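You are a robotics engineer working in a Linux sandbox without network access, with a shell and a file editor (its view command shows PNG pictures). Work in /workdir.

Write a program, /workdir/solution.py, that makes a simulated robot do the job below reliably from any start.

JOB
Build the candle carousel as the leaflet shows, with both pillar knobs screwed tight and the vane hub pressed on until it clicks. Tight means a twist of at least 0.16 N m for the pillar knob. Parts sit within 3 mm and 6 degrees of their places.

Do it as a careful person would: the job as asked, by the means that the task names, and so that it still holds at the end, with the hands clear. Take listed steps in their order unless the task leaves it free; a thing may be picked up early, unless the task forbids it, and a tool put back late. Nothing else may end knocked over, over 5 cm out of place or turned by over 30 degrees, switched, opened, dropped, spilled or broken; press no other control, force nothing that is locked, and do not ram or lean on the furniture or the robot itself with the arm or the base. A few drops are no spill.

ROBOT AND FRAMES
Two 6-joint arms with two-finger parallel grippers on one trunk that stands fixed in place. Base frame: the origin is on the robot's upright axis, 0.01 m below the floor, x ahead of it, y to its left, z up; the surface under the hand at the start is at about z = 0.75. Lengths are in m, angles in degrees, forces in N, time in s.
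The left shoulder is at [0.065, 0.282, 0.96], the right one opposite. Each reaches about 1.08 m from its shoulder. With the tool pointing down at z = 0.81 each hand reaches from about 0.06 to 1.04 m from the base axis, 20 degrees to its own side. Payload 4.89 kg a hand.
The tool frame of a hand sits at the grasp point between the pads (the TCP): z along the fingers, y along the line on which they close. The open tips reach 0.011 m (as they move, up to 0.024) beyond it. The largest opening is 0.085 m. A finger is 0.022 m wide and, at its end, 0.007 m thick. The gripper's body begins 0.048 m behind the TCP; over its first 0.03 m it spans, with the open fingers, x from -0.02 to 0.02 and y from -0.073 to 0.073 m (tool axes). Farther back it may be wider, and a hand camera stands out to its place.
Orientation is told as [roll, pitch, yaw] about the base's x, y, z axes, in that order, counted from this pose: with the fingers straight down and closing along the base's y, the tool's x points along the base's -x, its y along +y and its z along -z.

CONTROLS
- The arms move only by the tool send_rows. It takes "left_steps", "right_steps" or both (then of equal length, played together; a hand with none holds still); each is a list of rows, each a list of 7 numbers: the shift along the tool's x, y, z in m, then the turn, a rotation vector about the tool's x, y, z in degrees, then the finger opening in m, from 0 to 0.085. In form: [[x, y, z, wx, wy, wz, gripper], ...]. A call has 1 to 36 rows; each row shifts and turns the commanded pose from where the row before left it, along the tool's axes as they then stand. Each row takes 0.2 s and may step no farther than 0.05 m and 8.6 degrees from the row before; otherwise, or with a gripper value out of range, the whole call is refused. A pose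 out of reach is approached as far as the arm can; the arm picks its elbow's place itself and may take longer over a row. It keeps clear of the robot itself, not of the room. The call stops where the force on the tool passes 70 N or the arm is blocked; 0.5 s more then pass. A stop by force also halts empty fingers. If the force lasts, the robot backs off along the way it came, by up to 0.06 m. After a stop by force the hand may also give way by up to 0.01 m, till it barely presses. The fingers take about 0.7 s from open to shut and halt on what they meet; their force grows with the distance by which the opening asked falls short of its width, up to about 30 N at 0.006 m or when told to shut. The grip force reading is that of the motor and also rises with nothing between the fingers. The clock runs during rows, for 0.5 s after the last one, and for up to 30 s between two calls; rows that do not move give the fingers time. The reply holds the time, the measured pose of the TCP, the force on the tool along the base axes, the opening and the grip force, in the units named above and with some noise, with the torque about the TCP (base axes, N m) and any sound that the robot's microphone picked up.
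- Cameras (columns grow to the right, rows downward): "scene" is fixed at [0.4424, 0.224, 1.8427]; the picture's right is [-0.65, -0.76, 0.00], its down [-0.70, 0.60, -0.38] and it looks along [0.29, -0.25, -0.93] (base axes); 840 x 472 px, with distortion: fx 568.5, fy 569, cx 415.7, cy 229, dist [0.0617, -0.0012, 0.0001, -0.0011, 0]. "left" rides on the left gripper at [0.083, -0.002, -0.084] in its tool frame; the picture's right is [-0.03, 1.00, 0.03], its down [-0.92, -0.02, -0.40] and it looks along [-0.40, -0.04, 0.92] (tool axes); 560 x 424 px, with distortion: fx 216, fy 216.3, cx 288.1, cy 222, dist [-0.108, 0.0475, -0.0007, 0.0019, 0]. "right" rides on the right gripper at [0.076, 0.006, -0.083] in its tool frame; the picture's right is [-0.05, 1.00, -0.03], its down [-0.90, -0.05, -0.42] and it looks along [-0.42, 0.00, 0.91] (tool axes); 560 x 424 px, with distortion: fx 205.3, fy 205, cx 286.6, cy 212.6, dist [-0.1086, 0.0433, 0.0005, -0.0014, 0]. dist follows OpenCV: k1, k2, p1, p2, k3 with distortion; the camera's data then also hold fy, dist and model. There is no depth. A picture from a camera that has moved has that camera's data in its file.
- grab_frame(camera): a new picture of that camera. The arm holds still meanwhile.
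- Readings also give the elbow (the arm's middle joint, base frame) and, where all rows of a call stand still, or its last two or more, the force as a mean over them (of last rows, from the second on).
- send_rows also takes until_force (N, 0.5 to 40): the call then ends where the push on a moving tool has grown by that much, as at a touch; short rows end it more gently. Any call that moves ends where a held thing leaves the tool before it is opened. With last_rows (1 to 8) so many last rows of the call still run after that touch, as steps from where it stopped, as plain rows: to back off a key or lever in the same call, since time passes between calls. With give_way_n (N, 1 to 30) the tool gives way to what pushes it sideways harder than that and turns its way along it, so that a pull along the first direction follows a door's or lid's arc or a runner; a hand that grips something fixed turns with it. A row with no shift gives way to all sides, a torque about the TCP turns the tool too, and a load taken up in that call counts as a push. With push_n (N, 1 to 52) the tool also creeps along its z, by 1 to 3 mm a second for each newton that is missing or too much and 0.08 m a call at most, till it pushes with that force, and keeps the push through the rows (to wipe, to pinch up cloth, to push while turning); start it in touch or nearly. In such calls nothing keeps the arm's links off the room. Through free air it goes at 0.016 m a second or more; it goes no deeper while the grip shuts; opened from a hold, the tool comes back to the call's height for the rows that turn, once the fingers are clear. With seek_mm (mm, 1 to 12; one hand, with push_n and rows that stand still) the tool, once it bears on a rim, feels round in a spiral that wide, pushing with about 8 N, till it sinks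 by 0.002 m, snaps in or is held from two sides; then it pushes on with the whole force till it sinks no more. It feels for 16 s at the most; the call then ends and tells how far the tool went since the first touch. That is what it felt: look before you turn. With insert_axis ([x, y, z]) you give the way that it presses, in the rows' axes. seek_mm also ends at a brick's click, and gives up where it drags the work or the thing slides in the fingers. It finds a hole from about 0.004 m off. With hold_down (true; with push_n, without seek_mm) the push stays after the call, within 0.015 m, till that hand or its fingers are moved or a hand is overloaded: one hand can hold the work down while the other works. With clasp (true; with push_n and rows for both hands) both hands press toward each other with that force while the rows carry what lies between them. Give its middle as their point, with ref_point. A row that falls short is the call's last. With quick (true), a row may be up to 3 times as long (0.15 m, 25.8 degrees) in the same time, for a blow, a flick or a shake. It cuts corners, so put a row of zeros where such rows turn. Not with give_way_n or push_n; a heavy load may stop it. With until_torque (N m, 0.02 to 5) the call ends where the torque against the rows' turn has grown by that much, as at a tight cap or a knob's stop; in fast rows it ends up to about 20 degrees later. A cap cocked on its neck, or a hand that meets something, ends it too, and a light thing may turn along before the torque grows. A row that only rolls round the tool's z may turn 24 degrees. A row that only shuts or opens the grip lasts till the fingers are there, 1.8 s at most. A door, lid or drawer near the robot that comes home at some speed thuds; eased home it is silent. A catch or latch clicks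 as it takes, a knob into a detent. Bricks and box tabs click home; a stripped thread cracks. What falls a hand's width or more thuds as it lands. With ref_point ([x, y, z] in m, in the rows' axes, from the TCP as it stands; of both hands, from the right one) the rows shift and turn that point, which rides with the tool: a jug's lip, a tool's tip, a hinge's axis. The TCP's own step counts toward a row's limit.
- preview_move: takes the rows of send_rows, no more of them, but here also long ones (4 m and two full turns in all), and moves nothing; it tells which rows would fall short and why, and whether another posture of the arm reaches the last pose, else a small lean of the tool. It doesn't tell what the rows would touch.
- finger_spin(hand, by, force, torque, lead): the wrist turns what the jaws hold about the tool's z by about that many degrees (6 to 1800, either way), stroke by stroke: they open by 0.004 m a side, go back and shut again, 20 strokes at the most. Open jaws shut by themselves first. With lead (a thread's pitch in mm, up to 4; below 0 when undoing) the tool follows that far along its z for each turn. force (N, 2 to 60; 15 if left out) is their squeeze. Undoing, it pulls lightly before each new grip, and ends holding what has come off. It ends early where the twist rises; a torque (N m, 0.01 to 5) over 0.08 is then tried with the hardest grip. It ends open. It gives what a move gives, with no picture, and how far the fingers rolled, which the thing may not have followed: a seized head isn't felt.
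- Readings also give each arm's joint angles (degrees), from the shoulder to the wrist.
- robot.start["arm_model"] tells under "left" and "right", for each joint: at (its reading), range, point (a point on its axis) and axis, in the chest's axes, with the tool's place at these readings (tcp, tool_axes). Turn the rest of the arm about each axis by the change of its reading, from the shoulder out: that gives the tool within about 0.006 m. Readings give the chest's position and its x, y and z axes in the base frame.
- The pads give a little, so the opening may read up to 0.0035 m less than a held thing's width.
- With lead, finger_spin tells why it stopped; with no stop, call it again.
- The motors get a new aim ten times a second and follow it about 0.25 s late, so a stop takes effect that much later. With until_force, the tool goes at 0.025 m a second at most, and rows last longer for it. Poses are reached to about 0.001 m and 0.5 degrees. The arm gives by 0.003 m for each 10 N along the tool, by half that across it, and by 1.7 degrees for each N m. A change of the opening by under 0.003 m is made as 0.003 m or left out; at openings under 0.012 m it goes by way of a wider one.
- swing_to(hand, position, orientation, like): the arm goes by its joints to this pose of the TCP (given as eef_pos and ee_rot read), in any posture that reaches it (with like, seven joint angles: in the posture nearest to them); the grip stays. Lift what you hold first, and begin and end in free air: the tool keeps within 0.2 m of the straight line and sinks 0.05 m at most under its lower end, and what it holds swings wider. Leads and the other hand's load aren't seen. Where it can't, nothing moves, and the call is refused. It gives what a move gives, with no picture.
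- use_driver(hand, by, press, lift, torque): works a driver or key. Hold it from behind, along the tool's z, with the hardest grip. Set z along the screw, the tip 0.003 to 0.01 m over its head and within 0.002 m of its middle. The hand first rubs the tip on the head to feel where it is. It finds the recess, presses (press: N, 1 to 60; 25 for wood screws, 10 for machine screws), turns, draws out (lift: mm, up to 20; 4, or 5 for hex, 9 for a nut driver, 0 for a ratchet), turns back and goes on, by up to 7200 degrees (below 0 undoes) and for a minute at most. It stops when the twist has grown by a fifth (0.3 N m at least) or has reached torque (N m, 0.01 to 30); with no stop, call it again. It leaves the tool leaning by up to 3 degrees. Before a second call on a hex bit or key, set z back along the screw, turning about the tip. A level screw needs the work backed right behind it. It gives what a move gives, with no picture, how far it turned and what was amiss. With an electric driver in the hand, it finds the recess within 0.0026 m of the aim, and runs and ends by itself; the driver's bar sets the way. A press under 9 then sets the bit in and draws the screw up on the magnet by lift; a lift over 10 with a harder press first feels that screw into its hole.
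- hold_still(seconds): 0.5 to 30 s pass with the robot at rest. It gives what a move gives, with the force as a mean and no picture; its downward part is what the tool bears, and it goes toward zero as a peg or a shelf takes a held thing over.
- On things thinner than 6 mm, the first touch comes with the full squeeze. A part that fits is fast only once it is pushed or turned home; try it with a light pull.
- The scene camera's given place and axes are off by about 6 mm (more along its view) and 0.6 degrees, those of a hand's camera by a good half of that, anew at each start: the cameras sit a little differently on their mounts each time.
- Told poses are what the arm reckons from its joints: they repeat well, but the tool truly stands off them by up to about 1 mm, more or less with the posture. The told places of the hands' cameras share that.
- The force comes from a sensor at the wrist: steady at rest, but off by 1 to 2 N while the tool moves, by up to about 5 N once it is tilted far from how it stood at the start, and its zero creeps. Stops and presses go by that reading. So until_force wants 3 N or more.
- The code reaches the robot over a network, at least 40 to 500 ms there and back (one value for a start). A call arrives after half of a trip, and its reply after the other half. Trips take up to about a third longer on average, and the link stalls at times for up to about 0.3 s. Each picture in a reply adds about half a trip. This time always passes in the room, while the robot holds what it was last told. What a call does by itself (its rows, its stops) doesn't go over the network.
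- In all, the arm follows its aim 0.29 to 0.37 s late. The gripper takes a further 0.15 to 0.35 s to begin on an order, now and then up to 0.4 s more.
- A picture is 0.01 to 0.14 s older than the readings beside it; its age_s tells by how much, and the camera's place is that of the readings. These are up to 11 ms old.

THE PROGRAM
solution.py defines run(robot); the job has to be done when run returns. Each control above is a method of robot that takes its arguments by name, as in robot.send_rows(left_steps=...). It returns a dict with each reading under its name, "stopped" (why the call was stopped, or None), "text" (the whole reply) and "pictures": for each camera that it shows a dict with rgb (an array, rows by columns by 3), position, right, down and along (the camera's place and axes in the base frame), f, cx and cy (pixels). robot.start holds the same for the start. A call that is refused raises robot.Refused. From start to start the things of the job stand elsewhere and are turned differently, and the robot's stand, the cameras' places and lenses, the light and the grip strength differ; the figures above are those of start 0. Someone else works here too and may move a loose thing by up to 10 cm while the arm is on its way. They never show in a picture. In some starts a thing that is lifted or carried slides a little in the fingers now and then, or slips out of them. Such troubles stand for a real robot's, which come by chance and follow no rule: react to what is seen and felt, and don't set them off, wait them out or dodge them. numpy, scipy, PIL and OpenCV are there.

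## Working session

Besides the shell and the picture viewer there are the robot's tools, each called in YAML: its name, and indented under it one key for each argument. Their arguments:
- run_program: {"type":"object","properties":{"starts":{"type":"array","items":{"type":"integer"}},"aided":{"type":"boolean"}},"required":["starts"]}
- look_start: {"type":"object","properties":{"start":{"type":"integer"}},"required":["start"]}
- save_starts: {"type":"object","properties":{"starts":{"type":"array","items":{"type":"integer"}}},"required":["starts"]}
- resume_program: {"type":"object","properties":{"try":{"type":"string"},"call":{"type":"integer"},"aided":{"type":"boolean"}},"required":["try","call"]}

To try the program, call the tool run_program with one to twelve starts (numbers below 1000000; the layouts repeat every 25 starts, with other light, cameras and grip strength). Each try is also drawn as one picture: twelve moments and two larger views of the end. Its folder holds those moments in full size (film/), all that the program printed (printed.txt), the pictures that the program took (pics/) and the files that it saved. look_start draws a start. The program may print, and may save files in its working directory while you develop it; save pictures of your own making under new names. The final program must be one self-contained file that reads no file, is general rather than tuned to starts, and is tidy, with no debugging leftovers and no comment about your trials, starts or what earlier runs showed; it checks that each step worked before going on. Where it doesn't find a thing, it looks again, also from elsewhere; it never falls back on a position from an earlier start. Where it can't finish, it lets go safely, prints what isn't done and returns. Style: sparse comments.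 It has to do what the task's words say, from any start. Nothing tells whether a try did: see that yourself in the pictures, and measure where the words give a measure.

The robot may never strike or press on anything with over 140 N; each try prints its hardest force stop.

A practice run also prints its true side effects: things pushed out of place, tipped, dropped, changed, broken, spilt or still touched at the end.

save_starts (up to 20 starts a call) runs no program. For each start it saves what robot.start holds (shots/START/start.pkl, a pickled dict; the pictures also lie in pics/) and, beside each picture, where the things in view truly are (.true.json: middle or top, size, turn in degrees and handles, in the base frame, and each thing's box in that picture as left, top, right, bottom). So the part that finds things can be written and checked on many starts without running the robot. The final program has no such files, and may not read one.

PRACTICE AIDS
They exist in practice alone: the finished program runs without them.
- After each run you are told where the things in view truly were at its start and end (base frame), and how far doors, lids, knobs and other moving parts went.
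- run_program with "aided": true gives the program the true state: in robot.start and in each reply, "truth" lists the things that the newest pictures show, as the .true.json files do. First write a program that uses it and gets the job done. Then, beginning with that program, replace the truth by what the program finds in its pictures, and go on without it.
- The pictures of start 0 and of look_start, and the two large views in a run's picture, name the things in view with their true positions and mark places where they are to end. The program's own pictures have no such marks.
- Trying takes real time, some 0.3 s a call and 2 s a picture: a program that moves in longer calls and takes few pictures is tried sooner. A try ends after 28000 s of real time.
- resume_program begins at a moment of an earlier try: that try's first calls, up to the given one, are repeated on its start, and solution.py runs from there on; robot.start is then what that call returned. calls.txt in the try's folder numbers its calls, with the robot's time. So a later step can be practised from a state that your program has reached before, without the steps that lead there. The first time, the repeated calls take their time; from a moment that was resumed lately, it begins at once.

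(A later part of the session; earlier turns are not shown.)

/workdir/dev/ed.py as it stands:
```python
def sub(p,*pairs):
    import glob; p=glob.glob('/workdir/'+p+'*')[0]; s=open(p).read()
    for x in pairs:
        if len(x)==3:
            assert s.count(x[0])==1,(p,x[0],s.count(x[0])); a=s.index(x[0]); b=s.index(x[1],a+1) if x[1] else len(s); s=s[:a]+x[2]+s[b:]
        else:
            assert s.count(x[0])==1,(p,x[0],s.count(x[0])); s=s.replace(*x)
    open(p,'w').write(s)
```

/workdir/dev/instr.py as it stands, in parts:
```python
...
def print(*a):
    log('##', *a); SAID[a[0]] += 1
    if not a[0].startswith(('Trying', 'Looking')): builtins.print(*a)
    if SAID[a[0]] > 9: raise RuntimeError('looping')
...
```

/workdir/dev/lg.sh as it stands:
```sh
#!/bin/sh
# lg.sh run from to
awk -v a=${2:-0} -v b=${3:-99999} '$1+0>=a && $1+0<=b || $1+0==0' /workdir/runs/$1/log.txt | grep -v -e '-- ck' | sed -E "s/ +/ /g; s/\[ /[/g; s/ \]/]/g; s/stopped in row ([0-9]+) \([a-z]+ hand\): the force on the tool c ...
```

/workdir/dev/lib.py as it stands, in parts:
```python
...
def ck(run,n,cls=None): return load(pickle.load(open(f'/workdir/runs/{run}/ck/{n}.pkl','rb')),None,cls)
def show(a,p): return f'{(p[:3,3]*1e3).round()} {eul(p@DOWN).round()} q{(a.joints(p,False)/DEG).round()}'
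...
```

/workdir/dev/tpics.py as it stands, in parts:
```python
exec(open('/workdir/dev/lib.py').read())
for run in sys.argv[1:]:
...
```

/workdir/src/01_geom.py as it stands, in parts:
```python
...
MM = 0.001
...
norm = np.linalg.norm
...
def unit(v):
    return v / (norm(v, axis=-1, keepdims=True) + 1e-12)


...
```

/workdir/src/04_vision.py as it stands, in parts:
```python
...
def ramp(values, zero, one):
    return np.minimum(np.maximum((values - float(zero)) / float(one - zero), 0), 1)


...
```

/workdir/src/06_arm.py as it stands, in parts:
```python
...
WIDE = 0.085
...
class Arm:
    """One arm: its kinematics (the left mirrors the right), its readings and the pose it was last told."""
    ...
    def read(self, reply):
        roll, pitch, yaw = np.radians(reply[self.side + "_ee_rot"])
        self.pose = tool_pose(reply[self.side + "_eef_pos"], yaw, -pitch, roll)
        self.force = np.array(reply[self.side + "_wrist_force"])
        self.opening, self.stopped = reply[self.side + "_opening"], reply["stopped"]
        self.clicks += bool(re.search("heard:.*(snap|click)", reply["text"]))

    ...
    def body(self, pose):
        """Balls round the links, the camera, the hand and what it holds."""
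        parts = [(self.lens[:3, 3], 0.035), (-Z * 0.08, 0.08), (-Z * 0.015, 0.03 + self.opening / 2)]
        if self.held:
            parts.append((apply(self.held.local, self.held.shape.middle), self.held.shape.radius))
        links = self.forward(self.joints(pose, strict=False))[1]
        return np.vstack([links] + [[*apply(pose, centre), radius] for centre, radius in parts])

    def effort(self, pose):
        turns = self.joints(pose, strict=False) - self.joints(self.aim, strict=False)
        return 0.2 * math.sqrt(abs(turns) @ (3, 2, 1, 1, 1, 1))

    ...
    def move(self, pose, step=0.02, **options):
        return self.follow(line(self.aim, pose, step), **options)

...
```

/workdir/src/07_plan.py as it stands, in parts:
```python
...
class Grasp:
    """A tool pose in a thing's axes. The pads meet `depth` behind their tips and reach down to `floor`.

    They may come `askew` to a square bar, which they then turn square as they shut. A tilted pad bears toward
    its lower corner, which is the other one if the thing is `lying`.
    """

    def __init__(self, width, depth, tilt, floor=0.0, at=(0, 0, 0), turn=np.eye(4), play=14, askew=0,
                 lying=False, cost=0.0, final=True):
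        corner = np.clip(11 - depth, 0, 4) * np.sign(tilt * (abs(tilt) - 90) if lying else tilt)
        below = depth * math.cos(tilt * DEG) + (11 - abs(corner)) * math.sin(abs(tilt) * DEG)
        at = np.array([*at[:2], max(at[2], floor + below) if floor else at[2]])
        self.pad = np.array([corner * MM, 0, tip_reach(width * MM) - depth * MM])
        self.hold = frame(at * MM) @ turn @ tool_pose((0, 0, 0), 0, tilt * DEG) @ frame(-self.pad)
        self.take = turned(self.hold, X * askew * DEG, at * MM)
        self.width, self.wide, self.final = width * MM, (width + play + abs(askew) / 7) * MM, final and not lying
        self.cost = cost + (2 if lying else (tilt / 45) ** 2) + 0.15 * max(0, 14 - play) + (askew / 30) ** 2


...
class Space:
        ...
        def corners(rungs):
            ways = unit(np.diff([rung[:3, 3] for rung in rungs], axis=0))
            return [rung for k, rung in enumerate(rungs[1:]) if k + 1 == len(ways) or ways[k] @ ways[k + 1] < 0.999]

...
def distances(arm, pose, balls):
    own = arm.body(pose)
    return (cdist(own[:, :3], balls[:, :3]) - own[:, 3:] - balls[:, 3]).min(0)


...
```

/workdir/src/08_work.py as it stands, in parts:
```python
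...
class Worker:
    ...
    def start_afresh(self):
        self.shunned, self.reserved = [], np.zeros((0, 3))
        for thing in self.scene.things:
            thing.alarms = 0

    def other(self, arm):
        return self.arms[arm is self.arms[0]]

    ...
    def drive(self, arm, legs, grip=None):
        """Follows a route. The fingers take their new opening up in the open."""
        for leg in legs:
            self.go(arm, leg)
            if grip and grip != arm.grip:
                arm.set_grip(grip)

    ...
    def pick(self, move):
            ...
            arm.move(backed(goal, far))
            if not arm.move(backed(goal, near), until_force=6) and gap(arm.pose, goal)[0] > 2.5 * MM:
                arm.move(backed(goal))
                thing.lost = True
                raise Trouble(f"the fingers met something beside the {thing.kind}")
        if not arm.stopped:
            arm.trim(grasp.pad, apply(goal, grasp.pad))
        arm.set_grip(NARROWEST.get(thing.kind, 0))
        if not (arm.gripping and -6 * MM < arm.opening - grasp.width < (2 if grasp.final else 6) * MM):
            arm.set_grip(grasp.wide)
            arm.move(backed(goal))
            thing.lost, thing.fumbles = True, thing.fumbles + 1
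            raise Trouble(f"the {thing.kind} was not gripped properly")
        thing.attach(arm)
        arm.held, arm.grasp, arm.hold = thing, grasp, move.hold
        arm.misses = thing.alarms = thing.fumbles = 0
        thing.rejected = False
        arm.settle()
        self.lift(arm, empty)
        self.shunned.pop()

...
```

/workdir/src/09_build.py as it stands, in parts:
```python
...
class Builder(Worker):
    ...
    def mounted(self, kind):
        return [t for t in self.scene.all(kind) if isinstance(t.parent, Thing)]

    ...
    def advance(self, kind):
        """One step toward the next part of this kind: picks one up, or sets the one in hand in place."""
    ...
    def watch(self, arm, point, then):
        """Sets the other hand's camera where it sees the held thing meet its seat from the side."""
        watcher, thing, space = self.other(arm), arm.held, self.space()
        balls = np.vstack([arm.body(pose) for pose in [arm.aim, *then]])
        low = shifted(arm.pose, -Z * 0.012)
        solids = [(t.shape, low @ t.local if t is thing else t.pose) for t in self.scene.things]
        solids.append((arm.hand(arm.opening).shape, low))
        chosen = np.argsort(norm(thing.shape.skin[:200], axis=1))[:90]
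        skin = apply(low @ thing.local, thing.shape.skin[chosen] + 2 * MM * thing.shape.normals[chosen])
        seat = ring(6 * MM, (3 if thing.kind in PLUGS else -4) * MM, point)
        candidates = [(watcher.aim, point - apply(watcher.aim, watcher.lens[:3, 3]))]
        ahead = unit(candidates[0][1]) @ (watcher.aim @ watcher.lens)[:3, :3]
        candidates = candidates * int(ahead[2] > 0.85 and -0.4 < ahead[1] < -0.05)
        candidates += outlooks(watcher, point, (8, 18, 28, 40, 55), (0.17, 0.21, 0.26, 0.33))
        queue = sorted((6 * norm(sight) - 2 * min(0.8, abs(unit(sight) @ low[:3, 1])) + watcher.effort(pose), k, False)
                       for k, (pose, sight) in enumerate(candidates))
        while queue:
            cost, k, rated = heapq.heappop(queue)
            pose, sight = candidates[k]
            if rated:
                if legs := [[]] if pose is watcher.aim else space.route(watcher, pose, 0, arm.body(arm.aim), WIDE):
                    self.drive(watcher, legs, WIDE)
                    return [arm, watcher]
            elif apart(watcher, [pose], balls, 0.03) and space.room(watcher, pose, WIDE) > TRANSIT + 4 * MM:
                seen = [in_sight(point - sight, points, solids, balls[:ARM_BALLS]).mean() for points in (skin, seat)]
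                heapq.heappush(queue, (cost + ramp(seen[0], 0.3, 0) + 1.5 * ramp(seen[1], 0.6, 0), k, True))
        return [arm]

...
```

run_program:
  starts: [202,207,218,211,212,215]
  aided: true

```text
start 202: the program ran to its end; ended at 1566 s after 817 calls; force stops 0; side effects: none; picture: runs/051_start202/film.png
truly, at the start (base frame, m): carousel base middle [0.891, -0.052, 0.81], turned -64.0 degrees; turntable middle [1.068, -0.398, 0.811], turned 69.0 degrees; snowman middle [0.901, -0.377, 0.762], turned -177.0 degrees; fir tree middle [0.899, -0.26, 0.762], turned 158.0 degrees; fir tree middle [0.753, -0.357, 0.762], turned -54.0 degrees; pillar middle [1.011, -0.233, 0.8], turned -152.0 degrees; pillar middle [1.019, -0.294, 0.8], turned -46.0 degrees; crossbar middle [0.72, -0.004, 0.738], turned -62.0 degrees; vane middle [0.763, 0.38, 0.738], turned -79.0 degrees; vane middle [0.811, 0.231, 0.738], turned 105.0 degrees; vane middle [0.853, 0.409, 0.738], turned 39.0 degrees; vane middle [0.907, 0.269, 0.754], turned 17.0 degrees; vane middle [0.928, 0.2, 0.754], turned 16.0 degrees; vane middle [0.948, 0.131, 0.754], turned 17.0 degrees; cream tealight middle [0.693, -0.547, 0.74], turned -98.0 degrees; cream tealight middle [0.767, -0.455, 0.74], turned 19.0 degrees
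truly, at the end (base frame, m): carousel base middle [0.797, -0.001, 0.81], turned -67.0 degrees; turntable middle [0.797, -0.001, 0.833], turned 160.0 degrees; snowman middle [0.815, -0.021, 0.814], turned -47.0 degrees; fir tree middle [0.771, -0.005, 0.814], turned 167.0 degrees; fir tree middle [0.807, 0.025, 0.813], turned -164.0 degrees; pillar middle [0.769, 0.067, 0.81], turned -129.0 degrees; pillar middle [0.827, -0.07, 0.81], turned 21.0 degrees; crossbar middle [0.797, -0.001, 0.872], turned -67.0 degrees; vane middle [0.85, -0.041, 0.914], turned -38.0 degrees; vane middle [0.787, -0.065, 0.914], turned -98.0 degrees; vane middle [0.735, -0.024, 0.914], turned -158.0 degrees; vane middle [0.859, 0.025, 0.913], turned 22.0 degrees; vane middle [0.745, 0.042, 0.913], turned 142.0 degrees; vane middle [0.807, 0.066, 0.913], turned 82.0 degrees; cream tealight middle [0.826, 0.069, 0.762], turned 32.0 degrees; cream tealight middle [0.769, -0.071, 0.762], turned 87.0 degrees
The carousel is built.
the tealight slipped out of the fingers x1;

start 207: the program ran to its end; ended at 1792 s after 852 calls; force stops 0; side effects: none; picture: runs/051_start207/film.png
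truly, at the start (base frame, m): carousel base middle [0.857, -0.326, 0.82], turned 174.0 degrees; turntable middle [0.857, -0.644, 0.821], turned -27.0 degrees; snowman middle [0.577, -0.419, 0.772], turned -158.0 degrees; fir tree middle [0.639, -0.378, 0.772], turned -12.0 degrees; fir tree middle [0.671, -0.672, 0.772], turned 17.0 degrees; pillar middle [0.763, -0.464, 0.81], turned 59.0 degrees; pillar middle [0.761, -0.504, 0.81], turned -7.0 degrees; crossbar middle [0.605, -0.207, 0.748], turned 104.0 degrees; vane middle [0.805, 0.158, 0.748], turned 179.0 degrees; vane middle [0.701, -0.255, 0.748], turned -95.0 degrees; vane middle [0.756, 0.037, 0.748], turned 71.0 degrees; vane middle [1.016, 0.026, 0.748], turned -104.0 degrees; vane middle [0.855, -0.172, 0.748], turned 148.0 degrees; vane middle [0.953, -0.118, 0.748], turned -29.0 degrees; cream tealight middle [0.571, -0.496, 0.75], turned 166.0 degrees; cream tealight middle [0.576, -0.334, 0.75], turned -106.0 degrees
truly, at the end (base frame, m): carousel base middle [0.858, -0.327, 0.82], turned 172.0 degrees; turntable middle [0.859, -0.328, 0.843], turned -132.0 degrees; snowman middle [0.853, -0.353, 0.823], turned -64.0 degrees; fir tree middle [0.838, -0.31, 0.824], turned -54.0 degrees; fir tree middle [0.884, -0.319, 0.824], turned -161.0 degrees; pillar middle [0.785, -0.317, 0.82], turned 141.0 degrees; pillar middle [0.932, -0.337, 0.82], turned 91.0 degrees; crossbar middle [0.858, -0.327, 0.882], turned 172.0 degrees; vane middle [0.808, -0.371, 0.923], turned -141.0 degrees; vane middle [0.921, -0.352, 0.923], turned -21.0 degrees; vane middle [0.91, -0.286, 0.924], turned 39.0 degrees; vane middle [0.848, -0.263, 0.925], turned 99.0 degrees; vane middle [0.797, -0.305, 0.924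], turned 159.0 degrees; vane middle [0.87, -0.394, 0.923], turned -81.0 degrees; cream tealight middle [0.904, -0.387, 0.772], turned -143.0 degrees; cream tealight middle [0.812, -0.267, 0.772], turned -84.0 degrees
The carousel is built.
the vane was not gripped properly x2;

start 218: the program ran to its end; ended at 1902 s after 970 calls; force stops 0; side effects: none; picture: runs/051_start218/film.png
truly, at the start (base frame, m): carousel base middle [0.944, 0.186, 0.822], turned -170.0 degrees; turntable middle [1.107, -0.132, 0.823], turned 122.0 degrees; snowman middle [0.798, -0.192, 0.774], turned -23.0 degrees; fir tree middle [0.778, -0.074, 0.774], turned 136.0 degrees; fir tree middle [0.848, -0.235, 0.774], turned -160.0 degrees; pillar middle [1.051, 0.0, 0.812], turned -126.0 degrees; pillar middle [1.061, -0.053, 0.812], turned 171.0 degrees; crossbar middle [0.674, 0.037, 0.75], turned -81.0 degrees; vane middle [0.742, 0.587, 0.751], turned 44.0 degrees; vane middle [0.634, 0.487, 0.751], turned -143.0 degrees; vane middle [0.74, 0.208, 0.751], turned -34.0 degrees; vane middle [0.782, 0.48, 0.766], turned 8.0 degrees; vane middle [0.971, 0.413, 0.751], turned -69.0 degrees; vane middle [0.802, 0.337, 0.766], turned 8.0 degrees; cream tealight middle [0.829, 0.08, 0.752], turned -42.0 degrees; cream tealight middle [0.756, -0.157, 0.752], turned -144.0 degrees
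truly, at the end (base frame, m): carousel base middle [0.754, 0.071, 0.822], turned 140.0 degrees; turntable middle [0.754, 0.07, 0.845], turned 81.0 degrees; snowman middle [0.738, 0.05, 0.826], turned 26.0 degrees; fir tree middle [0.781, 0.066, 0.826], turned -113.0 degrees; fir tree middle [0.745, 0.096, 0.827], turned 162.0 degrees; pillar middle [0.697, 0.118, 0.822], turned -107.0 degrees; pillar middle [0.81, 0.023, 0.822], turned -153.0 degrees; crossbar middle [0.754, 0.07, 0.884], turned 140.0 degrees; vane middle [0.751, 0.136, 0.927], turned 94.0 degrees; vane middle [0.696, 0.099, 0.927], turned 154.0 degrees; vane middle [0.76, 0.003, 0.926], turned -86.0 degrees; vane middle [0.815, 0.04, 0.925], turned -26.0 degrees; vane middle [0.7, 0.033, 0.927], turned -146.0 degrees; vane middle [0.81, 0.107, 0.926], turned 34.0 degrees; cream tealight middle [0.747, 0.146, 0.774], turned 19.0 degrees; cream tealight middle [0.829, 0.077, 0.774], turned -123.0 degrees
The carousel is built.
the vane was not gripped properly x4;

start 211: the program ran to its end; ended at 1638 s after 823 calls; force stops 0; side effects: none; picture: runs/051_start211/film.png
truly, at the start (base frame, m): carousel base middle [0.762, -0.055, 0.811], turned -96.0 degrees; turntable middle [0.927, -0.517, 0.812], turned -154.0 degrees; snowman middle [0.592, -0.498, 0.763], turned 117.0 degrees; fir tree middle [0.889, -0.241, 0.763], turned -12.0 degrees; fir tree middle [0.633, -0.534, 0.763], turned -112.0 degrees; pillar middle [0.877, -0.293, 0.801], turned -178.0 degrees; pillar middle [0.882, -0.342, 0.801], turned 21.0 degrees; crossbar middle [0.628, -0.095, 0.739], turned 98.0 degrees; vane middle [0.596, 0.254, 0.737], turned -60.0 degrees; vane middle [0.607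, 0.08, 0.74], turned -106.0 degrees; vane middle [0.755, 0.187, 0.74], turned -91.0 degrees; vane middle [0.974, 0.203, 0.74], turned -98.0 degrees; vane middle [0.725, 0.354, 0.74], turned 178.0 degrees; vane middle [0.944, 0.027, 0.74], turned 89.0 degrees; cream tealight middle [0.809, -0.229, 0.741], turned 46.0 degrees; cream tealight middle [0.742, -0.259, 0.741], turned -48.0 degrees
truly, at the end (base frame, m): carousel base middle [0.761, -0.054, 0.811], turned -97.0 degrees; turntable middle [0.761, -0.054, 0.834], turned 92.0 degrees; snowman middle [0.736, -0.064, 0.815], turned 155.0 degrees; fir tree middle [0.788, -0.053, 0.815], turned -132.0 degrees; fir tree middle [0.747, -0.03, 0.815], turned 97.0 degrees; pillar middle [0.752, -0.127, 0.811], turned -122.0 degrees; pillar middle [0.771, 0.019, 0.811], turned -30.0 degrees; crossbar middle [0.761, -0.054, 0.873], turned 82.0 degrees; vane middle [0.819, -0.022, 0.915], turned 27.0 degrees; vane middle [0.701, -0.084, 0.915], turned -152.0 degrees; vane middle [0.816, -0.089, 0.916], turned -33.0 degrees; vane middle [0.763, 0.014, 0.915], turned 87.0 degrees; vane middle [0.757, -0.119, 0.916], turned -92.0 degrees; vane middle [0.704, -0.017, 0.915], turned 148.0 degrees; cream tealight middle [0.821, -0.008, 0.763], turned 69.0 degrees; cream tealight middle [0.7, -0.101, 0.763], turned -25.0 degrees
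The carousel is built.

start 212: the program ran to its end; ended at 2725 s after 1317 calls; force stops 0; side effects: none; picture: runs/051_start212/film.png
truly, at the start (base frame, m): carousel base middle [0.823, -0.115, 0.815], turned -74.0 degrees; turntable middle [0.865, -0.513, 0.816], turned -12.0 degrees; snowman middle [0.756, -0.496, 0.767], turned -62.0 degrees; fir tree middle [1.026, -0.023, 0.767], turned -8.0 degrees; fir tree middle [0.634, -0.508, 0.767], turned -100.0 degrees; pillar middle [0.868, -0.278, 0.805], turned -127.0 degrees; pillar middle [0.868, -0.322, 0.805], turned -38.0 degrees; crossbar middle [0.637, -0.161, 0.743], turned 81.0 degrees; vane middle [0.733, 0.089, 0.744], turned 70.0 degrees; vane middle [0.618, 0.112, 0.749], turned -87.0 degrees; vane middle [0.817, 0.34, 0.744], turned 178.0 degrees; vane middle [0.98, 0.282, 0.744], turned 130.0 degrees; vane middle [0.867, 0.113, 0.759], turned -17.0 degrees; vane middle [0.845, 0.044, 0.759], turned -17.0 degrees; cream tealight middle [0.647, -0.322, 0.745], turned 70.0 degrees; cream tealight middle [0.741, -0.285, 0.745], turned 121.0 degrees
truly, at the end (base frame, m): carousel base middle [0.822, -0.113, 0.815], turned -75.0 degrees; turntable middle [0.823, -0.113, 0.838], turned -167.0 degrees; snowman middle [0.803, -0.131, 0.819], turned -18.0 degrees; fir tree middle [0.817, -0.087, 0.819], turned 157.0 degrees; fir tree middle [0.848, -0.12, 0.819], turned 94.0 degrees; pillar middle [0.842, -0.185, 0.815], turned -67.0 degrees; pillar middle [0.803, -0.041, 0.815], turned -70.0 degrees; crossbar middle [0.823, -0.114, 0.877], turned 105.0 degrees; vane middle [0.791, -0.171, 0.92], turned -119.0 degrees; vane middle [0.789, -0.056, 0.919], turned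 121.0 degrees; vane middle [0.757, -0.114, 0.919], turned -179.0 degrees; vane middle [0.857, -0.17, 0.919], turned -59.0 degrees; vane middle [0.89, -0.111, 0.919], turned 1.0 degrees; vane middle [0.855, -0.054, 0.919], turned 61.0 degrees; cream tealight middle [0.888, -0.15, 0.767], turned 55.0 degrees; cream tealight middle [0.86, -0.047, 0.767], turned 134.0 degrees
The carousel is built.
the crossbar slipped out of the fingers x1; the vane does not go in x8; the vane could not be lined up x3;

start 215: the program ran to its end; ended at 1518 s after 797 calls; force stops 0; side effects: none; picture: runs/051_start215/film.png
truly, at the start (base frame, m): carousel base middle [0.881, -0.149, 0.811], turned 176.0 degrees; turntable middle [0.935, -0.599, 0.812], turned 131.0 degrees; snowman middle [0.627, -0.183, 0.763], turned -155.0 degrees; fir tree middle [0.702, -0.446, 0.763], turned 102.0 degrees; fir tree middle [0.729, -0.575, 0.763], turned 33.0 degrees; pillar middle [0.93, -0.376, 0.801], turned 171.0 degrees; pillar middle [0.911, -0.426, 0.801], turned -58.0 degrees; crossbar middle [0.717, -0.106, 0.739], turned -95.0 degrees; vane middle [0.763, 0.197, 0.755], turned -17.0 degrees; vane middle [0.715, 0.354, 0.74], turned -165.0 degrees; vane middle [0.721, 0.059, 0.755], turned -17.0 degrees; vane middle [0.835, 0.275, 0.74], turned 40.0 degrees; vane middle [0.926, 0.114, 0.74], turned 89.0 degrees; vane middle [0.87, 0.004, 0.755], turned -13.0 degrees; cream tealight middle [0.831, -0.415, 0.741], turned 161.0 degrees; cream tealight middle [0.678, -0.232, 0.741], turned -55.0 degrees
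truly, at the end (base frame, m): carousel base middle [0.869, -0.169, 0.811], turned 113.0 degrees; turntable middle [0.868, -0.168, 0.834], turned 128.0 degrees; snowman middle [0.872, -0.195, 0.815], turned -59.0 degrees; fir tree middle [0.844, -0.159, 0.815], turned 93.0 degrees; fir tree middle [0.89, -0.153, 0.815], turned -80.0 degrees; pillar middle [0.898, -0.237, 0.811], turned -106.0 degrees; pillar middle [0.84, -0.1, 0.811], turned -106.0 degrees; crossbar middle [0.869, -0.169, 0.873], turned 113.0 degrees; vane middle [0.88, -0.103, 0.915], turned 79.0 degrees; vane middle [0.818, -0.125, 0.915], turned 139.0 degrees; vane middle [0.931, -0.146, 0.915], turned 19.0 degrees; vane middle [0.805, -0.19, 0.915], turned -161.0 degrees; vane middle [0.856, -0.233, 0.916], turned -101.0 degrees; vane middle [0.919, -0.211, 0.916], turned -41.0 degrees; cream tealight middle [0.938, -0.198, 0.763], turned 108.0 degrees; cream tealight middle [0.84, -0.238, 0.763], turned -92.0 degrees
The carousel is built.
something has been moved x1;
```

```bash
cd /workdir && for r in 051_start218 051_start207; do echo == $r; sh dev/lg.sh $r | grep -B6 -A2 "not gripped" | grep -v -e "^--" -e Looking | cut -c1-120; done
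```

```text
== 051_start218
828 m2 base .78 d[0 0 0] err[-.2 -.3 .8] | hub .75 d[.2 .3 0] r[-.3 0 -1.1] - | vane .73 d[.1 .2 -.2] r[1 -2 .2] err[-.1
828 PICK vane left [953.6 455.7 756.4] tool [-2.6 3.1 110.2] cost 4.6 final askew37
832 confirm vane True .86 moved [-.5 0 0] err[-.1 .2 .5] tilt 35.9/35
835 confirm vane True .86 moved [-.5 -.1 0] err[-.3 .2 .5] tilt 35.9/35
840 trim 3 [0 .6 .4] drift [-.5 .4 -.4]
841 opening 16.8 force 27.7
843 ## Trying again: the vane was not gripped properly.
855 found vane [953.6 456.1 756.1] [-35.1 8.7 -71] err[.2 .1 .4] tilt 36.0/35
855 PICK vane left [953.6 456.1 756.1] tool [2.4 -3.3 -71.5] cost 4.7 final askew37
858 confirm vane True .84 moved [0 .2 0] err[.4 .3 .4] tilt 36.0/35
861 confirm vane True .86 moved [.2 -.2 0] err[.5 0 .4] tilt 36.0/35
863 trim 0 [-.1 .1 .2] drift [-.1 .2 .2]
864 opening 16.8 force 27.8
866 ## Trying again: the vane was not gripped properly.
879 found vane [954.3 456.3 755.5] [-34.1 8.4 -72] er tilt 35.0/35
879 PICK vane left [954.3 456.3 755.5] tool [4.2 16.5 109.8] cost 4.6 final askew30
882 confirm vane True .84 moved [-.7 .4 0] err[-.6 .4 .1] tilt 35.0/35
885 confirm vane True .82 moved [-.1 -.2 0] err[-.5 .2 .1] tilt 35.0/35
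890 trim 3 [.5 .4 1.1] drift [.2 .2 .6]
891 opening 16.0 force 27.6
893 ## Trying again: the vane was not gripped properly.
905 found vane [955.1 457 755.6] [-34.6 8.4 -73.5] err[-.2 .2 .2] tilt 35.5/35
905 PICK vane left [955.1 457 755.6] tool [3 -16.6 -74.8] cost 4.7 final askew37
908 confirm vane True .86 moved [0 0 0] err[0 .3 .2] tilt 35.5/35
911 confirm vane True .84 moved [.2 -.2 0] err[.2 .1 .2] tilt 35.5/35
914 trim 1 [.3 0 -.1] drift [.6 -.3 0]
915 opening 16.8 force 28.3
917 ## Trying again: the vane was not gripped properly.
930 found vane [955.6 457 755.8] [-34.3 8.5 -73.7] err[0 .2 .2] tilt 35.2/35
== 051_start207
601 m2 base .71 d[.3 -.4 0] r[0 0 .5] err[-.1 .1 -1.6] | hub .85 d[.4 -1.1 .2] r[.5 .2 -.5] - | vane .64 d[-.8 .5 -.1] r
601 PICK vane right [911 -97 753.4] tool [-4 -16 -27.1] cost 4.5 final askew30
606 confirm vane True .85 moved [.6 .6 0] err[-.3 .8 .5] tilt 34.9/35
609 confirm vane True .81 moved [0 .2 0] err[-.3 1 .5] tilt 34.9/35
612 trim 1 [.2 .1 -.5] drift [.4 0 .3]
613 opening 16.3 force 31.7
615 ## Trying again: the vane was not gripped properly.
623 found vane [911.2 -96.4 753.1] [-34.6 8.8 -29.5] err[-.9 -.6 .3] tilt 35.6/35
684 m2 base .68 d[-.3 -.7 0] err[-.6 -.3 -1.6] | hub .68 d[-.1 -.9 0] r[.3 -.1 -.3] - | vane .74 d[0 -.1 .1] r[-1.4 .5 -
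684 PICK vane right [911.2 -96.4 753.1] tool [-4.8 -16.1 -27.5] cost 4.8 final askew30
689 confirm vane True .86 moved [.6 .1 0] err[-.2 -.4 .3] tilt 35.6/35
692 confirm vane True .84 moved [-.3 .4 0] err[-.5 -.1 .3] tilt 35.6/35
694 trim 0 [.1 .1 -.5] drift [.2 .1 -.5]
695 opening 16.3 force 31.8
697 ## Trying again: the vane was not gripped properly.
708 found vane [911.6 -95.9 752.8] [-34.2 8.8 -30.1] err[-.7 .4 0] tilt 35.2/35
```

```bash
cd /workdir && sh dev/lg.sh 051_start212 | grep -E "PICK vane|MOUNT vane|SET vane|TURN hub|## |found" | cut -c1-110
```

```text
417 ## Trying again: the crossbar slipped out of the fingers.
417 ## Looking for the crossbar.
429 found crossbar [636.4 -160 737.5] [0 0 79.3] err[-.6 1 .5] 
585 PICK vane left [1010.9 248.1 748.7] tool [36.3 -18 -56.7] cost 2.5 final askew0
596 MOUNT vane tool [0 -12.2 -59.1]
643 ## Trying again: the vane does not go in.
643 MOUNT vane tool [-.6 -10.5 -17]
657 ## Trying again: the vane could not be lined up.
657 MOUNT vane tool [-.1 -11.7 -34.2]
700 ## Trying again: the vane does not go in.
700 SET vane [708.5 -19.6 748.5]
707 PICK vane right [708.7 -19.5 748.5] tool [35.1 1.3 -23.3] cost 2.6 final askew0
723 MOUNT vane tool [.2 11.9 85.7]
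765 ## Trying again: the vane does not go in.
765 MOUNT vane tool [.1 10.9 -37.7]
816 ## Trying again: the vane does not go in.
816 SET vane [738.5 -299.6 748.5]
823 PICK vane right [738.5 -298.7 748.5] tool [37.2 -18.2 -36.6] cost 2.6 final askew0
833 MOUNT vane tool [-.5 -11.2 22]
882 ## Trying again: the vane does not go in.
882 MOUNT vane tool [-.3 -12.3 85.5]
932 ## Trying again: the vane does not go in.
932 SET vane [738.5 -279.6 748.5]
939 PICK vane right [739.4 -278.7 748.5] tool [35.1 1.3 -23] cost 2.5 final askew0
952 MOUNT vane tool [-.4 11.5 71.8]
960 ## Trying again: the vane could not be lined up.
960 MOUNT vane tool [.9 11.3 -59]
1001 ## Trying again: the vane does not go in.
1001 MOUNT vane tool [.7 13 -106.5]
1049 ## Trying again: the vane does not go in.
1049 SET vane [738.5 -269.6 748.5]
1056 PICK vane right [739.3 -268.1 748.5] tool [35.1 1.3 -23] cost 2.6 final askew0
1069 MOUNT vane tool [-.9 13.3 138.6]
1078 ## Trying again: the vane could not be lined up.
1078 MOUNT vane tool [.1 11.1 121.2]
1093 PICK vane left [862.9 340 748.5] tool [39.2 -28.4 -18] cost 2.3 final askew0
1106 MOUNT vane tool [0 -24.9 1]
1127 PICK vane right [800.9 57.8 759.1] tool [-.3 -9.2 -17.1] cost 2.2 final askew0
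1140 MOUNT vane tool [-.1 -12.7 61.2]
1159 PICK vane right [822.2 126.5 759.1] tool [-.9 -22.2 -16.8] cost 3.2 final askew0
1174 MOUNT vane tool [.1 -25 1.2]
1192 PICK vane right [613.2 158.1 743.8] tool [15.6 -16.8 -90.8] cost 7.3 askew0
1206 SET vane [638.7 -432.4 748.5]
1213 PICK vane right [638.8 -431.5 748.5] tool [-35.1 -1.3 37] cost 2.9 final askew0
1225 MOUNT vane tool [.7 -12.1 121.2]
1263 ## Looking for the vane.
1273 found vane [718 45.3 748.4] [-33.4 8.1 69.8] err[-.5 .2 .2] tilt 34.3/35
1273 PICK vane right [718 45.3 748.4] tool [-18.2 -3.3 73.6] cost 3.8 final askew15
1284 MOUNT vane tool [0 -11.7 -118.8]
1313 ## The carousel is built.
```

```bash
cd /workdir && sh dev/lg.sh 051_start212 570 625 | sed -E 's/base [^|]*\|//' | cut -c1-170;  sh dev/lg.sh 051_start212 1069 1093 | sed -E 's/base [^|]*\|//' | cut -c1-170; python3 - <<'EOF'
import glob,cv2,numpy as np
fs=sorted(glob.glob('/workdir/runs/051_start212/ov/*_m_vane.jpg')); n=lambda f:int(f.split('/')[-1][:4])
pick=[next(f for f in fs if n(f)>k) for k in (604,730,1083)]; print(pick)
cv2.imwrite('/workdir/tmp/a.png',np.hstack([np.vstack(np.hsplit(cv2.imread(f),2)) for f in pick]))
EOF
```

```text
572 trim 3 [-.2 1.1 -.3] drift [-.3 .3 .1]
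574 m2  crossbar .70 d[-.1 0 0] err[.2 .3 .1] tilt .3/0 | turntable .77 d[0 0 0] r[-.1 0 -.7] err[-.2 -.4 .1] tilt .2/0 | hub .75 d[.1 .1 .3] r[.7 -.2 .1] -
575 trim 0 [-.1 0 0] drift [.1 0 .7]
576 send r {uf4.5} F [.1 -.6 -.4] g13.9 z945.5 STOP14
578 send r {} F [.2 -.9 9.8] g13.9 z945.1 
579 send r {} F [-.2 -.6 13] g13.9 z944.9 
580 send r {} F [.1 -1.5 15.2] g13.9 z944.1 ['heard: snap']
581 release at [822.1 -112.9 166.2] F [1 -1.6 6.4] g13.9 41.9
585 m2  crossbar .71 d[0 .1 0] err[.1 .3 .1] tilt .3/0 | turntable .80 d[0 0 0] r[0 0 .8] err[-.3 -.2 .1] tilt .3/0 | hub .75 d[-.4 .8 0] r[.1 -.1 .5] -
585 PICK vane left [1010.9 248.1 748.7] tool [36.3 -18 -56.7] cost 2.5 final askew0
588 confirm vane True .90 moved [0 -.3 0] err[-.2 -.1 .4] tilt 35.5/35
591 confirm vane True .89 moved [.1 0 0] err[-.1 -.1 .4] tilt 35.5/35
594 trim 1 [.1 -.1 -.2] drift [-.7 0 -.5]
595 opening 11.9 force 41.9
596 MOUNT vane tool [0 -12.2 -59.1]
597 carry vane minx-edge 195 ends 195 top 230 legs 3
604 m2  hub .71 d[.5 .3 .3] r[-.1 .2 0] - | vane .77 d[0 .8 -.1] r[-1.1 -1.1 .3] err[-.3 .4 -.3] tilt 1.7/1
608 trim 3 [-.7 .5 -.3] drift [0 .3 -.4]
610 m2  hub .66 d[0 -.1 .2] r[.1 .1 -8.6] - | vane .74 d[-.4 -.5 -.6] r[.4 -.8 .4] err[.3 .8 .2] tilt .8/1
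614 trim 3 [.8 .1 -.3] drift [.2 0 -.2]
615 send l {uf4.5} F [-1 1 1.4] g11.9 z958.7 STOP5
620 trim 3 [-.5 .8 0] drift [-.2 .3 0]
622 m2  hub .68 d[0 0 .1] r[-.1 -.1 -9.5] - | vane .73 d[-.3 .1 .5] r[0 .3 -.2] err[.5 .3 -.4] tilt .7/2
624 trim 1 [0 -.3 .4] drift [.6 -.3 .1]
625 send l {uf4.5} F [-.4 .8 1.4] g11.9 z958.9 STOP6
1069 MOUNT vane tool [-.9 13.3 138.6]
1069 carry vane minx-edge 121 ends 121 top 231 legs 3
1077 m2  hub .88 d[-.7 -1.2 -.1] r[-1.1 .4 -18.9] - | vane .70 d[0 .4 -.2] r[.1 1.3 -.1] err[-.7 -.8 .3] tilt 2.4/3
1078 ## Trying again: the vane could not be lined up.
1078 MOUNT vane tool [.1 11.1 121.2]
1078 carry vane minx-edge 215 ends 215 top 231 legs 3
1084 m2  hub .88 d[0 -.4 .1] r[-.2 .1 2] - | vane .75 d[0 -.3 -.2] r[.4 -.3 0] err[-.7 .2 0] tilt .5/2
1085 trim 0 [-.3 0 0] drift [-.4 -.1 -.2]
1087 m2  hub .83 d[.1 -.1 .1] r[-.1 0 .1] - | vane .75 d[-.2 .1 -.2] r[-.3 -.9 0] err[-.4 .5 -.1] tilt .9/1
1088 trim 0 [-.2 -.1 0] drift [-.2 -.2 .6]
1089 send r {uf4.5} F [1.3 -.2 -.5] g11.9 z946.8 STOP12
1089 release at [832.5 -130.1 181.1] F [1.3 -.2 -.5] g11.9 41.5
1093 m2  hub .86 d[.4 -.1 0] r[.1 .2 .9] - | vane .82 d[.6 -.4 -.1] r[0 -.3 0] err[-.5 0 0] tilt 2.9/3
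1093 PICK vane left [862.9 340 748.5] tool [39.2 -28.4 -18] cost 2.3 final askew0
['/workdir/runs/051_start212/ov/0610_m_vane.jpg', '/workdir/runs/051_start212/ov/0734_m_vane.jpg', '/workdir/runs/051_start212/ov/1084_m_vane.jpg']
```

View /workdir/tmp/a.png

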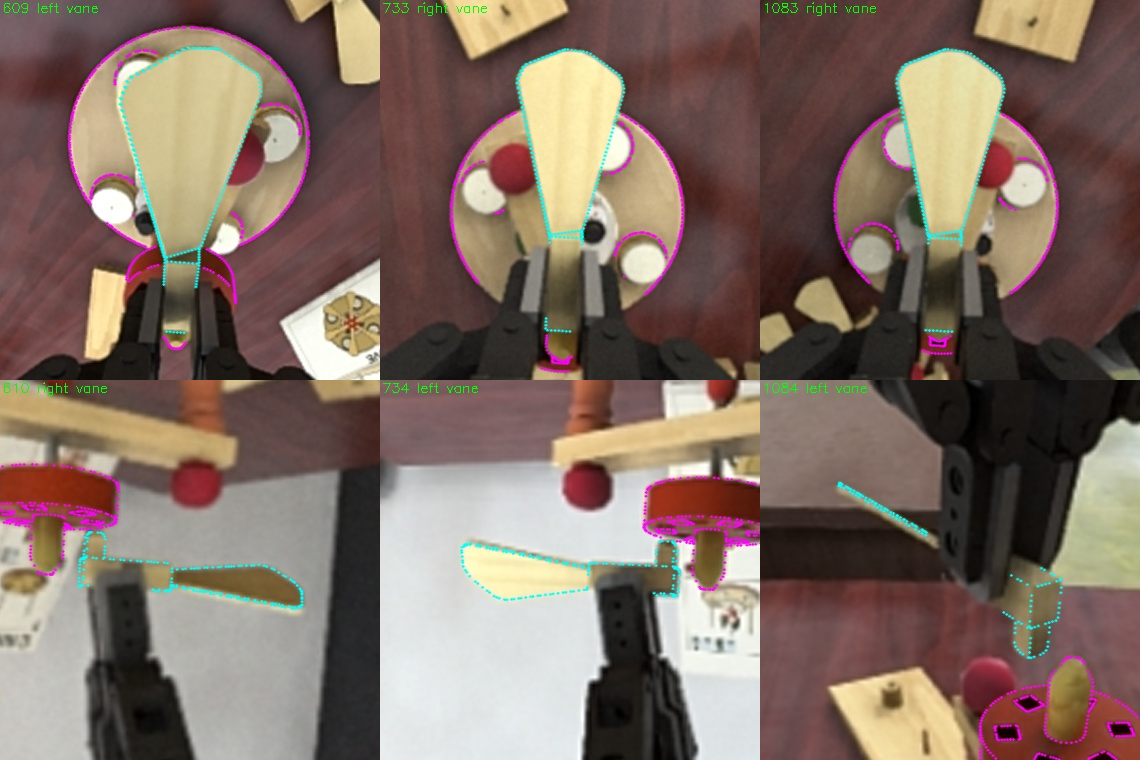

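```bash
cd /workdir && cat > /tmp/e.py <<'EOF'
import sys,glob; sys.path.insert(0,'/workdir/dev')
from ed import sub
sub('src/07',
('''    They may come `askew` to a square bar, which they then turn square as they shut. A tilted pad bears toward
    its lower corner, which is the other one if the thing is `lying`.
''','''    They may come `askew` to a square bar, which then turns square or is held by its corners. A tilted pad bears
    toward its lower corner, which is the other one if the thing is `lying`.
'''),
('''        self.width, self.wide, self.final = width * MM, (width + play + abs(askew) / 7) * MM, final and not lying
''','''        self.width, self.wide = width * MM, (width + play + abs(askew) / 7) * MM
        self.final = final and not lying and abs(askew) < 20
        self.excess = (2 if self.final and not askew else 6) * MM
'''))
sub('src/08',
('''        if not (arm.gripping and -6 * MM < arm.opening - grasp.width < (2 if grasp.final else 6) * MM):
''','''        if not (arm.gripping and -6 * MM < arm.opening - grasp.width < grasp.excess):
'''),
('''        arm.held, arm.grasp, arm.hold = thing, grasp, move.hold
        arm.misses = thing.alarms = thing.fumbles = 0
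        thing.rejected = False
''','''        cocked = arm.opening - grasp.width > 2 * MM
        arm.held, arm.grasp, arm.hold, arm.misses = thing, grasp, move.take if cocked else move.hold, 2 * cocked
        thing.alarms, thing.fumbles, thing.rejected = 0, 0, False
'''),
("self.shunned, self.reserved = [], np.zeros((0, 3))","self.shunned, self.tried_sights, self.reserved = [], [], np.zeros((0, 3))"))
sub('src/09',
('''        queue = sorted((6 * norm(sight)''','''        while queue:''','''
        def awkwardness(pose, sight):
            way = unit(sight)
            grazing = ramp(-way[2], 0.5, 0.25) * (thing.kind == "vane" and not self.mounted("vane"))
            tried = sum(norm(way - other) < 0.4 for other in self.tried_sights)
            return 6 * norm(sight) - 2 * min(0.8, abs(way @ low[:3, 1])) + watcher.effort(pose) + 3 * grazing + tried

        queue = sorted((awkwardness(*candidate), k, False) for k, candidate in enumerate(candidates))
'''),
('''                    self.drive(watcher, legs, WIDE)
''','''                    self.drive(watcher, legs, WIDE)
                    self.tried_sights.append(unit(sight))
'''))
EOF
python3 /tmp/e.py; python3 dev/lint.py; grep -h -A8 -E "PICK vane.*askew(7|8|15|22|23|30|37|38)" runs/04[5-9]*/log.txt runs/051*/log.txt | grep -E "PICK|opening" | sed -E 's/.*(askew[0-9]+).*/\1/; s/.*opening ([0-9.]+).*/\1;/' | tr '\n' ' '; echo; for r in 050_start202 050_start207; do awk '{d=$2-p; p=$2; if($4=="send_rows" && d>12) print FILENAME,$0,d}' runs/$r/calls.txt; done; grep -h "    send" runs/04[5-9]*/log.txt runs/051*/log.txt | grep stopped | sed -E 's/.*stopped in row [0-9]+ \([a-z]+ hand\): //; s/[0-9.]+/N/g' | cut -c1-60 | sort | uniq -c
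```

```text
unused def run
2169 lines
askew23 11.9; askew22 12.0; askew30 12.0; askew15 12.0; askew15 12.0; askew15 11.9; askew22 11.9; askew15 12.0; askew15 12.4; askew30 12.0; askew15 11.9; askew22 12.0; askew22 12.0; askew15 12.7; askew22 12.0; askew15 12.4; askew23 12.0; askew22 12.0; askew30 16.3; askew15 12.4; askew30 16.3; askew22 12.4; askew22 12.4; askew15 12.4; askew22 12.4; askew30 12.1; askew15 11.9; askew30 12.1; askew22 12.0; askew37 16.8; askew37 16.8; askew30 16.0; askew37 16.8; askew37 12.0; 
runs/050_start202/calls.txt 39 80.2 s send_rows 16.2
runs/050_start207/calls.txt 39 85.4 s send_rows 15.9
runs/050_start207/calls.txt 707 1483.1 s send_rows 20.1
runs/050_start207/calls.txt 729 1546.7 s send_rows 17.2
      9 it sank and bears again, or is held from two sides; the comm
    567 the force on the tool changed by as much as was asked; the c
     11 the held thing left the tool; the commanded pose is now the 
```

```bash
cd /workdir && sed -i 's/self.final = final and not lying and abs(askew) < 20/self.final = final and not lying and abs(askew) < 25/' src/07_plan.py; grep -l "did not arrive" runs/*/log.txt runs/*/printed.txt; for f in $(grep -l "did not arrive" runs/0[34]*/log.txt | tail -3); do grep -B3 -A2 "did not arrive" $f | head -7 | cut -c1-200 | sed -E 's/ +/ /g'; done; ls -l --time-style=full-iso runs/050_start202/printed.txt; cat runs/050_start202/printed.txt
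```

```text
runs/030_start101/log.txt
runs/030_start107/log.txt
runs/030_start110/log.txt
runs/032_start110/log.txt
runs/044_start119/log.txt
runs/030_start101/printed.txt
runs/030_start107/printed.txt
runs/030_start110/printed.txt
runs/032_start110/printed.txt
runs/044_start119/printed.txt
runs/050_start202/printed.txt
runs/050_start207/printed.txt
132 218s opening 37.1 of 38.0
132 218s -- ck cpu21
132 218s MOUNT tealight tool [ 0. -12. -40.7]
137 228s ## Trying again: the left arm did not arrive.
137 228s -- ck cpu21
137 228s MOUNT tealight tool [ -0. -12. 4.3]
142 236s ## Trying again: the left arm did not arrive.
142 236s resume /workdir/runs/030_start110/ck/142.pkl 0.0002236067977500164
144 247s ## Stopped, as the left arm did not arrive. Not done: tealight, turntable, tree, snowman, pillar, crossbar, knob, hub, vane.
144 247s END cpu1 mem108
377 601s opening 20.7 force 32.9
378 603s -- ck cpu46
378 603s MOUNT pillar tool [ 0. 35.2 -72.5]
385 620s ## Trying again: the left arm did not arrive.
385 620s -- ck cpu46
385 620s MOUNT pillar tool [ 0. 35.2 -42.5]
-rw-r--r-- 1 agent agent 66 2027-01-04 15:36:25.802203082 +0000 runs/050_start202/printed.txt
Trying again: the left arm did not arrive.
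The carousel is built.
```

```bash
cd /workdir && cat > /tmp/t.py <<'EOF'
exec(open('/workdir/dev/lib.py').read())
class Stop(Exception): pass
class D(Builder):
    def go(s,a,stops):
        for p in stops: print(a.side,show(a,p),'gap %.3f'%distances(a,p,s.other(a).body(s.other(a).aim)).min()); a.aim=a.pose=p
    def look(s,a): raise Stop
Arm.set_grip=lambda s,g:None
B=ck('044_start119',378,D); B.tried_sights=[]
for a in B.arms: print('was',a.side,show(a,a.pose))
try: B.advance('pillar')
except Stop: pass
B=ck('044_start119',385,D)
for a in B.arms: print('after',a.side,show(a,a.pose))
EOF
python3 /tmp/t.py 2>&1 | sed -E 's/ +/ /g'; sed -n 378,386p runs/044_start119/calls.txt | tr '\n' ';'
```

```text
was right [ 854. -441. 842.] [ 0. 35. 75.] q[ -1. 58. 52. 100. 124. -73.]
was left [766. 59. 863.] [ -1. -67. -79.] q[ 1. 51. 90. 164. 25. -65.]
right [ 853. -441. 862.] [ 0. 35. 75.] q[ -1. 57. 51. 98. 124. -73.] gap 0.309
right [ 854. -421. 882.] [ 0. 35. 75.] q[ -0. 56. 48. 94. 124. -72.] gap 0.305
right [ 853. -441. 902.] [ 0. 35. 75.] q[ -1. 55. 48. 93. 124. -73.] gap 0.330
right [ 853. -441. 982.] [ 0. 35. 75.] q[ -1. 53. 41. 83. 124. -73.] gap 0.360
right [ 790. -232. 990.] [ 0. 35. -72.] q[-6. 41. 58. 84. 58. 62.] gap 0.193
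right [ 790. -232. 970.] [ 0. 35. -72.] q[-6. 42. 60. 87. 58. 62.] gap 0.186
left [ 612. 138. 1064.] [ -0. -67. -80.] q[ -8. 11. 114. 129. 23. -85.] gap 0.299
left [ 475. -41. 1064.] [ 0. 64. 180.] q[ 51. 19. 115. 186. 135. -151.] gap 0.150
left [ 641. -225. 877.] [ 0. 64. 180.] q[ 50. 61. 70. 184. 134. -152.] gap 0.050
after right [ 790. -232. 970.] [ 0. 35. -72.] q[-6. 42. 61. 87. 58. 62.]
after left [ 628. -186. 1073.] [ 0. 64. -180.] q[ 49. 41. 76. 171. 133. -153.]
378 602.8 s send_rows;379 604.9 s send_rows;380 609.5 s send_rows;381 610.6 s send_rows;382 613.0 s send_rows;383 617.8 s send_rows;384 619.1 s send_rows;385 620.5 s send_rows;386 626.6 s send_rows;
```

```bash
cd /workdir; wc -l src/*.py; python3 dev/lint.py; cat dev/mk.sh; ls runs | tail -8
```

```text
   100 src/01_geom.py
   108 src/02_shapes.py
    96 src/03_parts.py
   223 src/04_vision.py
   313 src/05_find.py
   207 src/06_arm.py
   283 src/07_plan.py
   330 src/08_work.py
   508 src/09_build.py
  2168 total
unused def run
2169 lines
#!/bin/sh
cd /workdir; cat src/*.py dev/instr.py > solution.py; python3 -c "import ast;ast.parse(open('solution.py').read())"
050_start211
050_start218
051_start202
051_start207
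051_start211
051_start212
051_start215
051_start218
```

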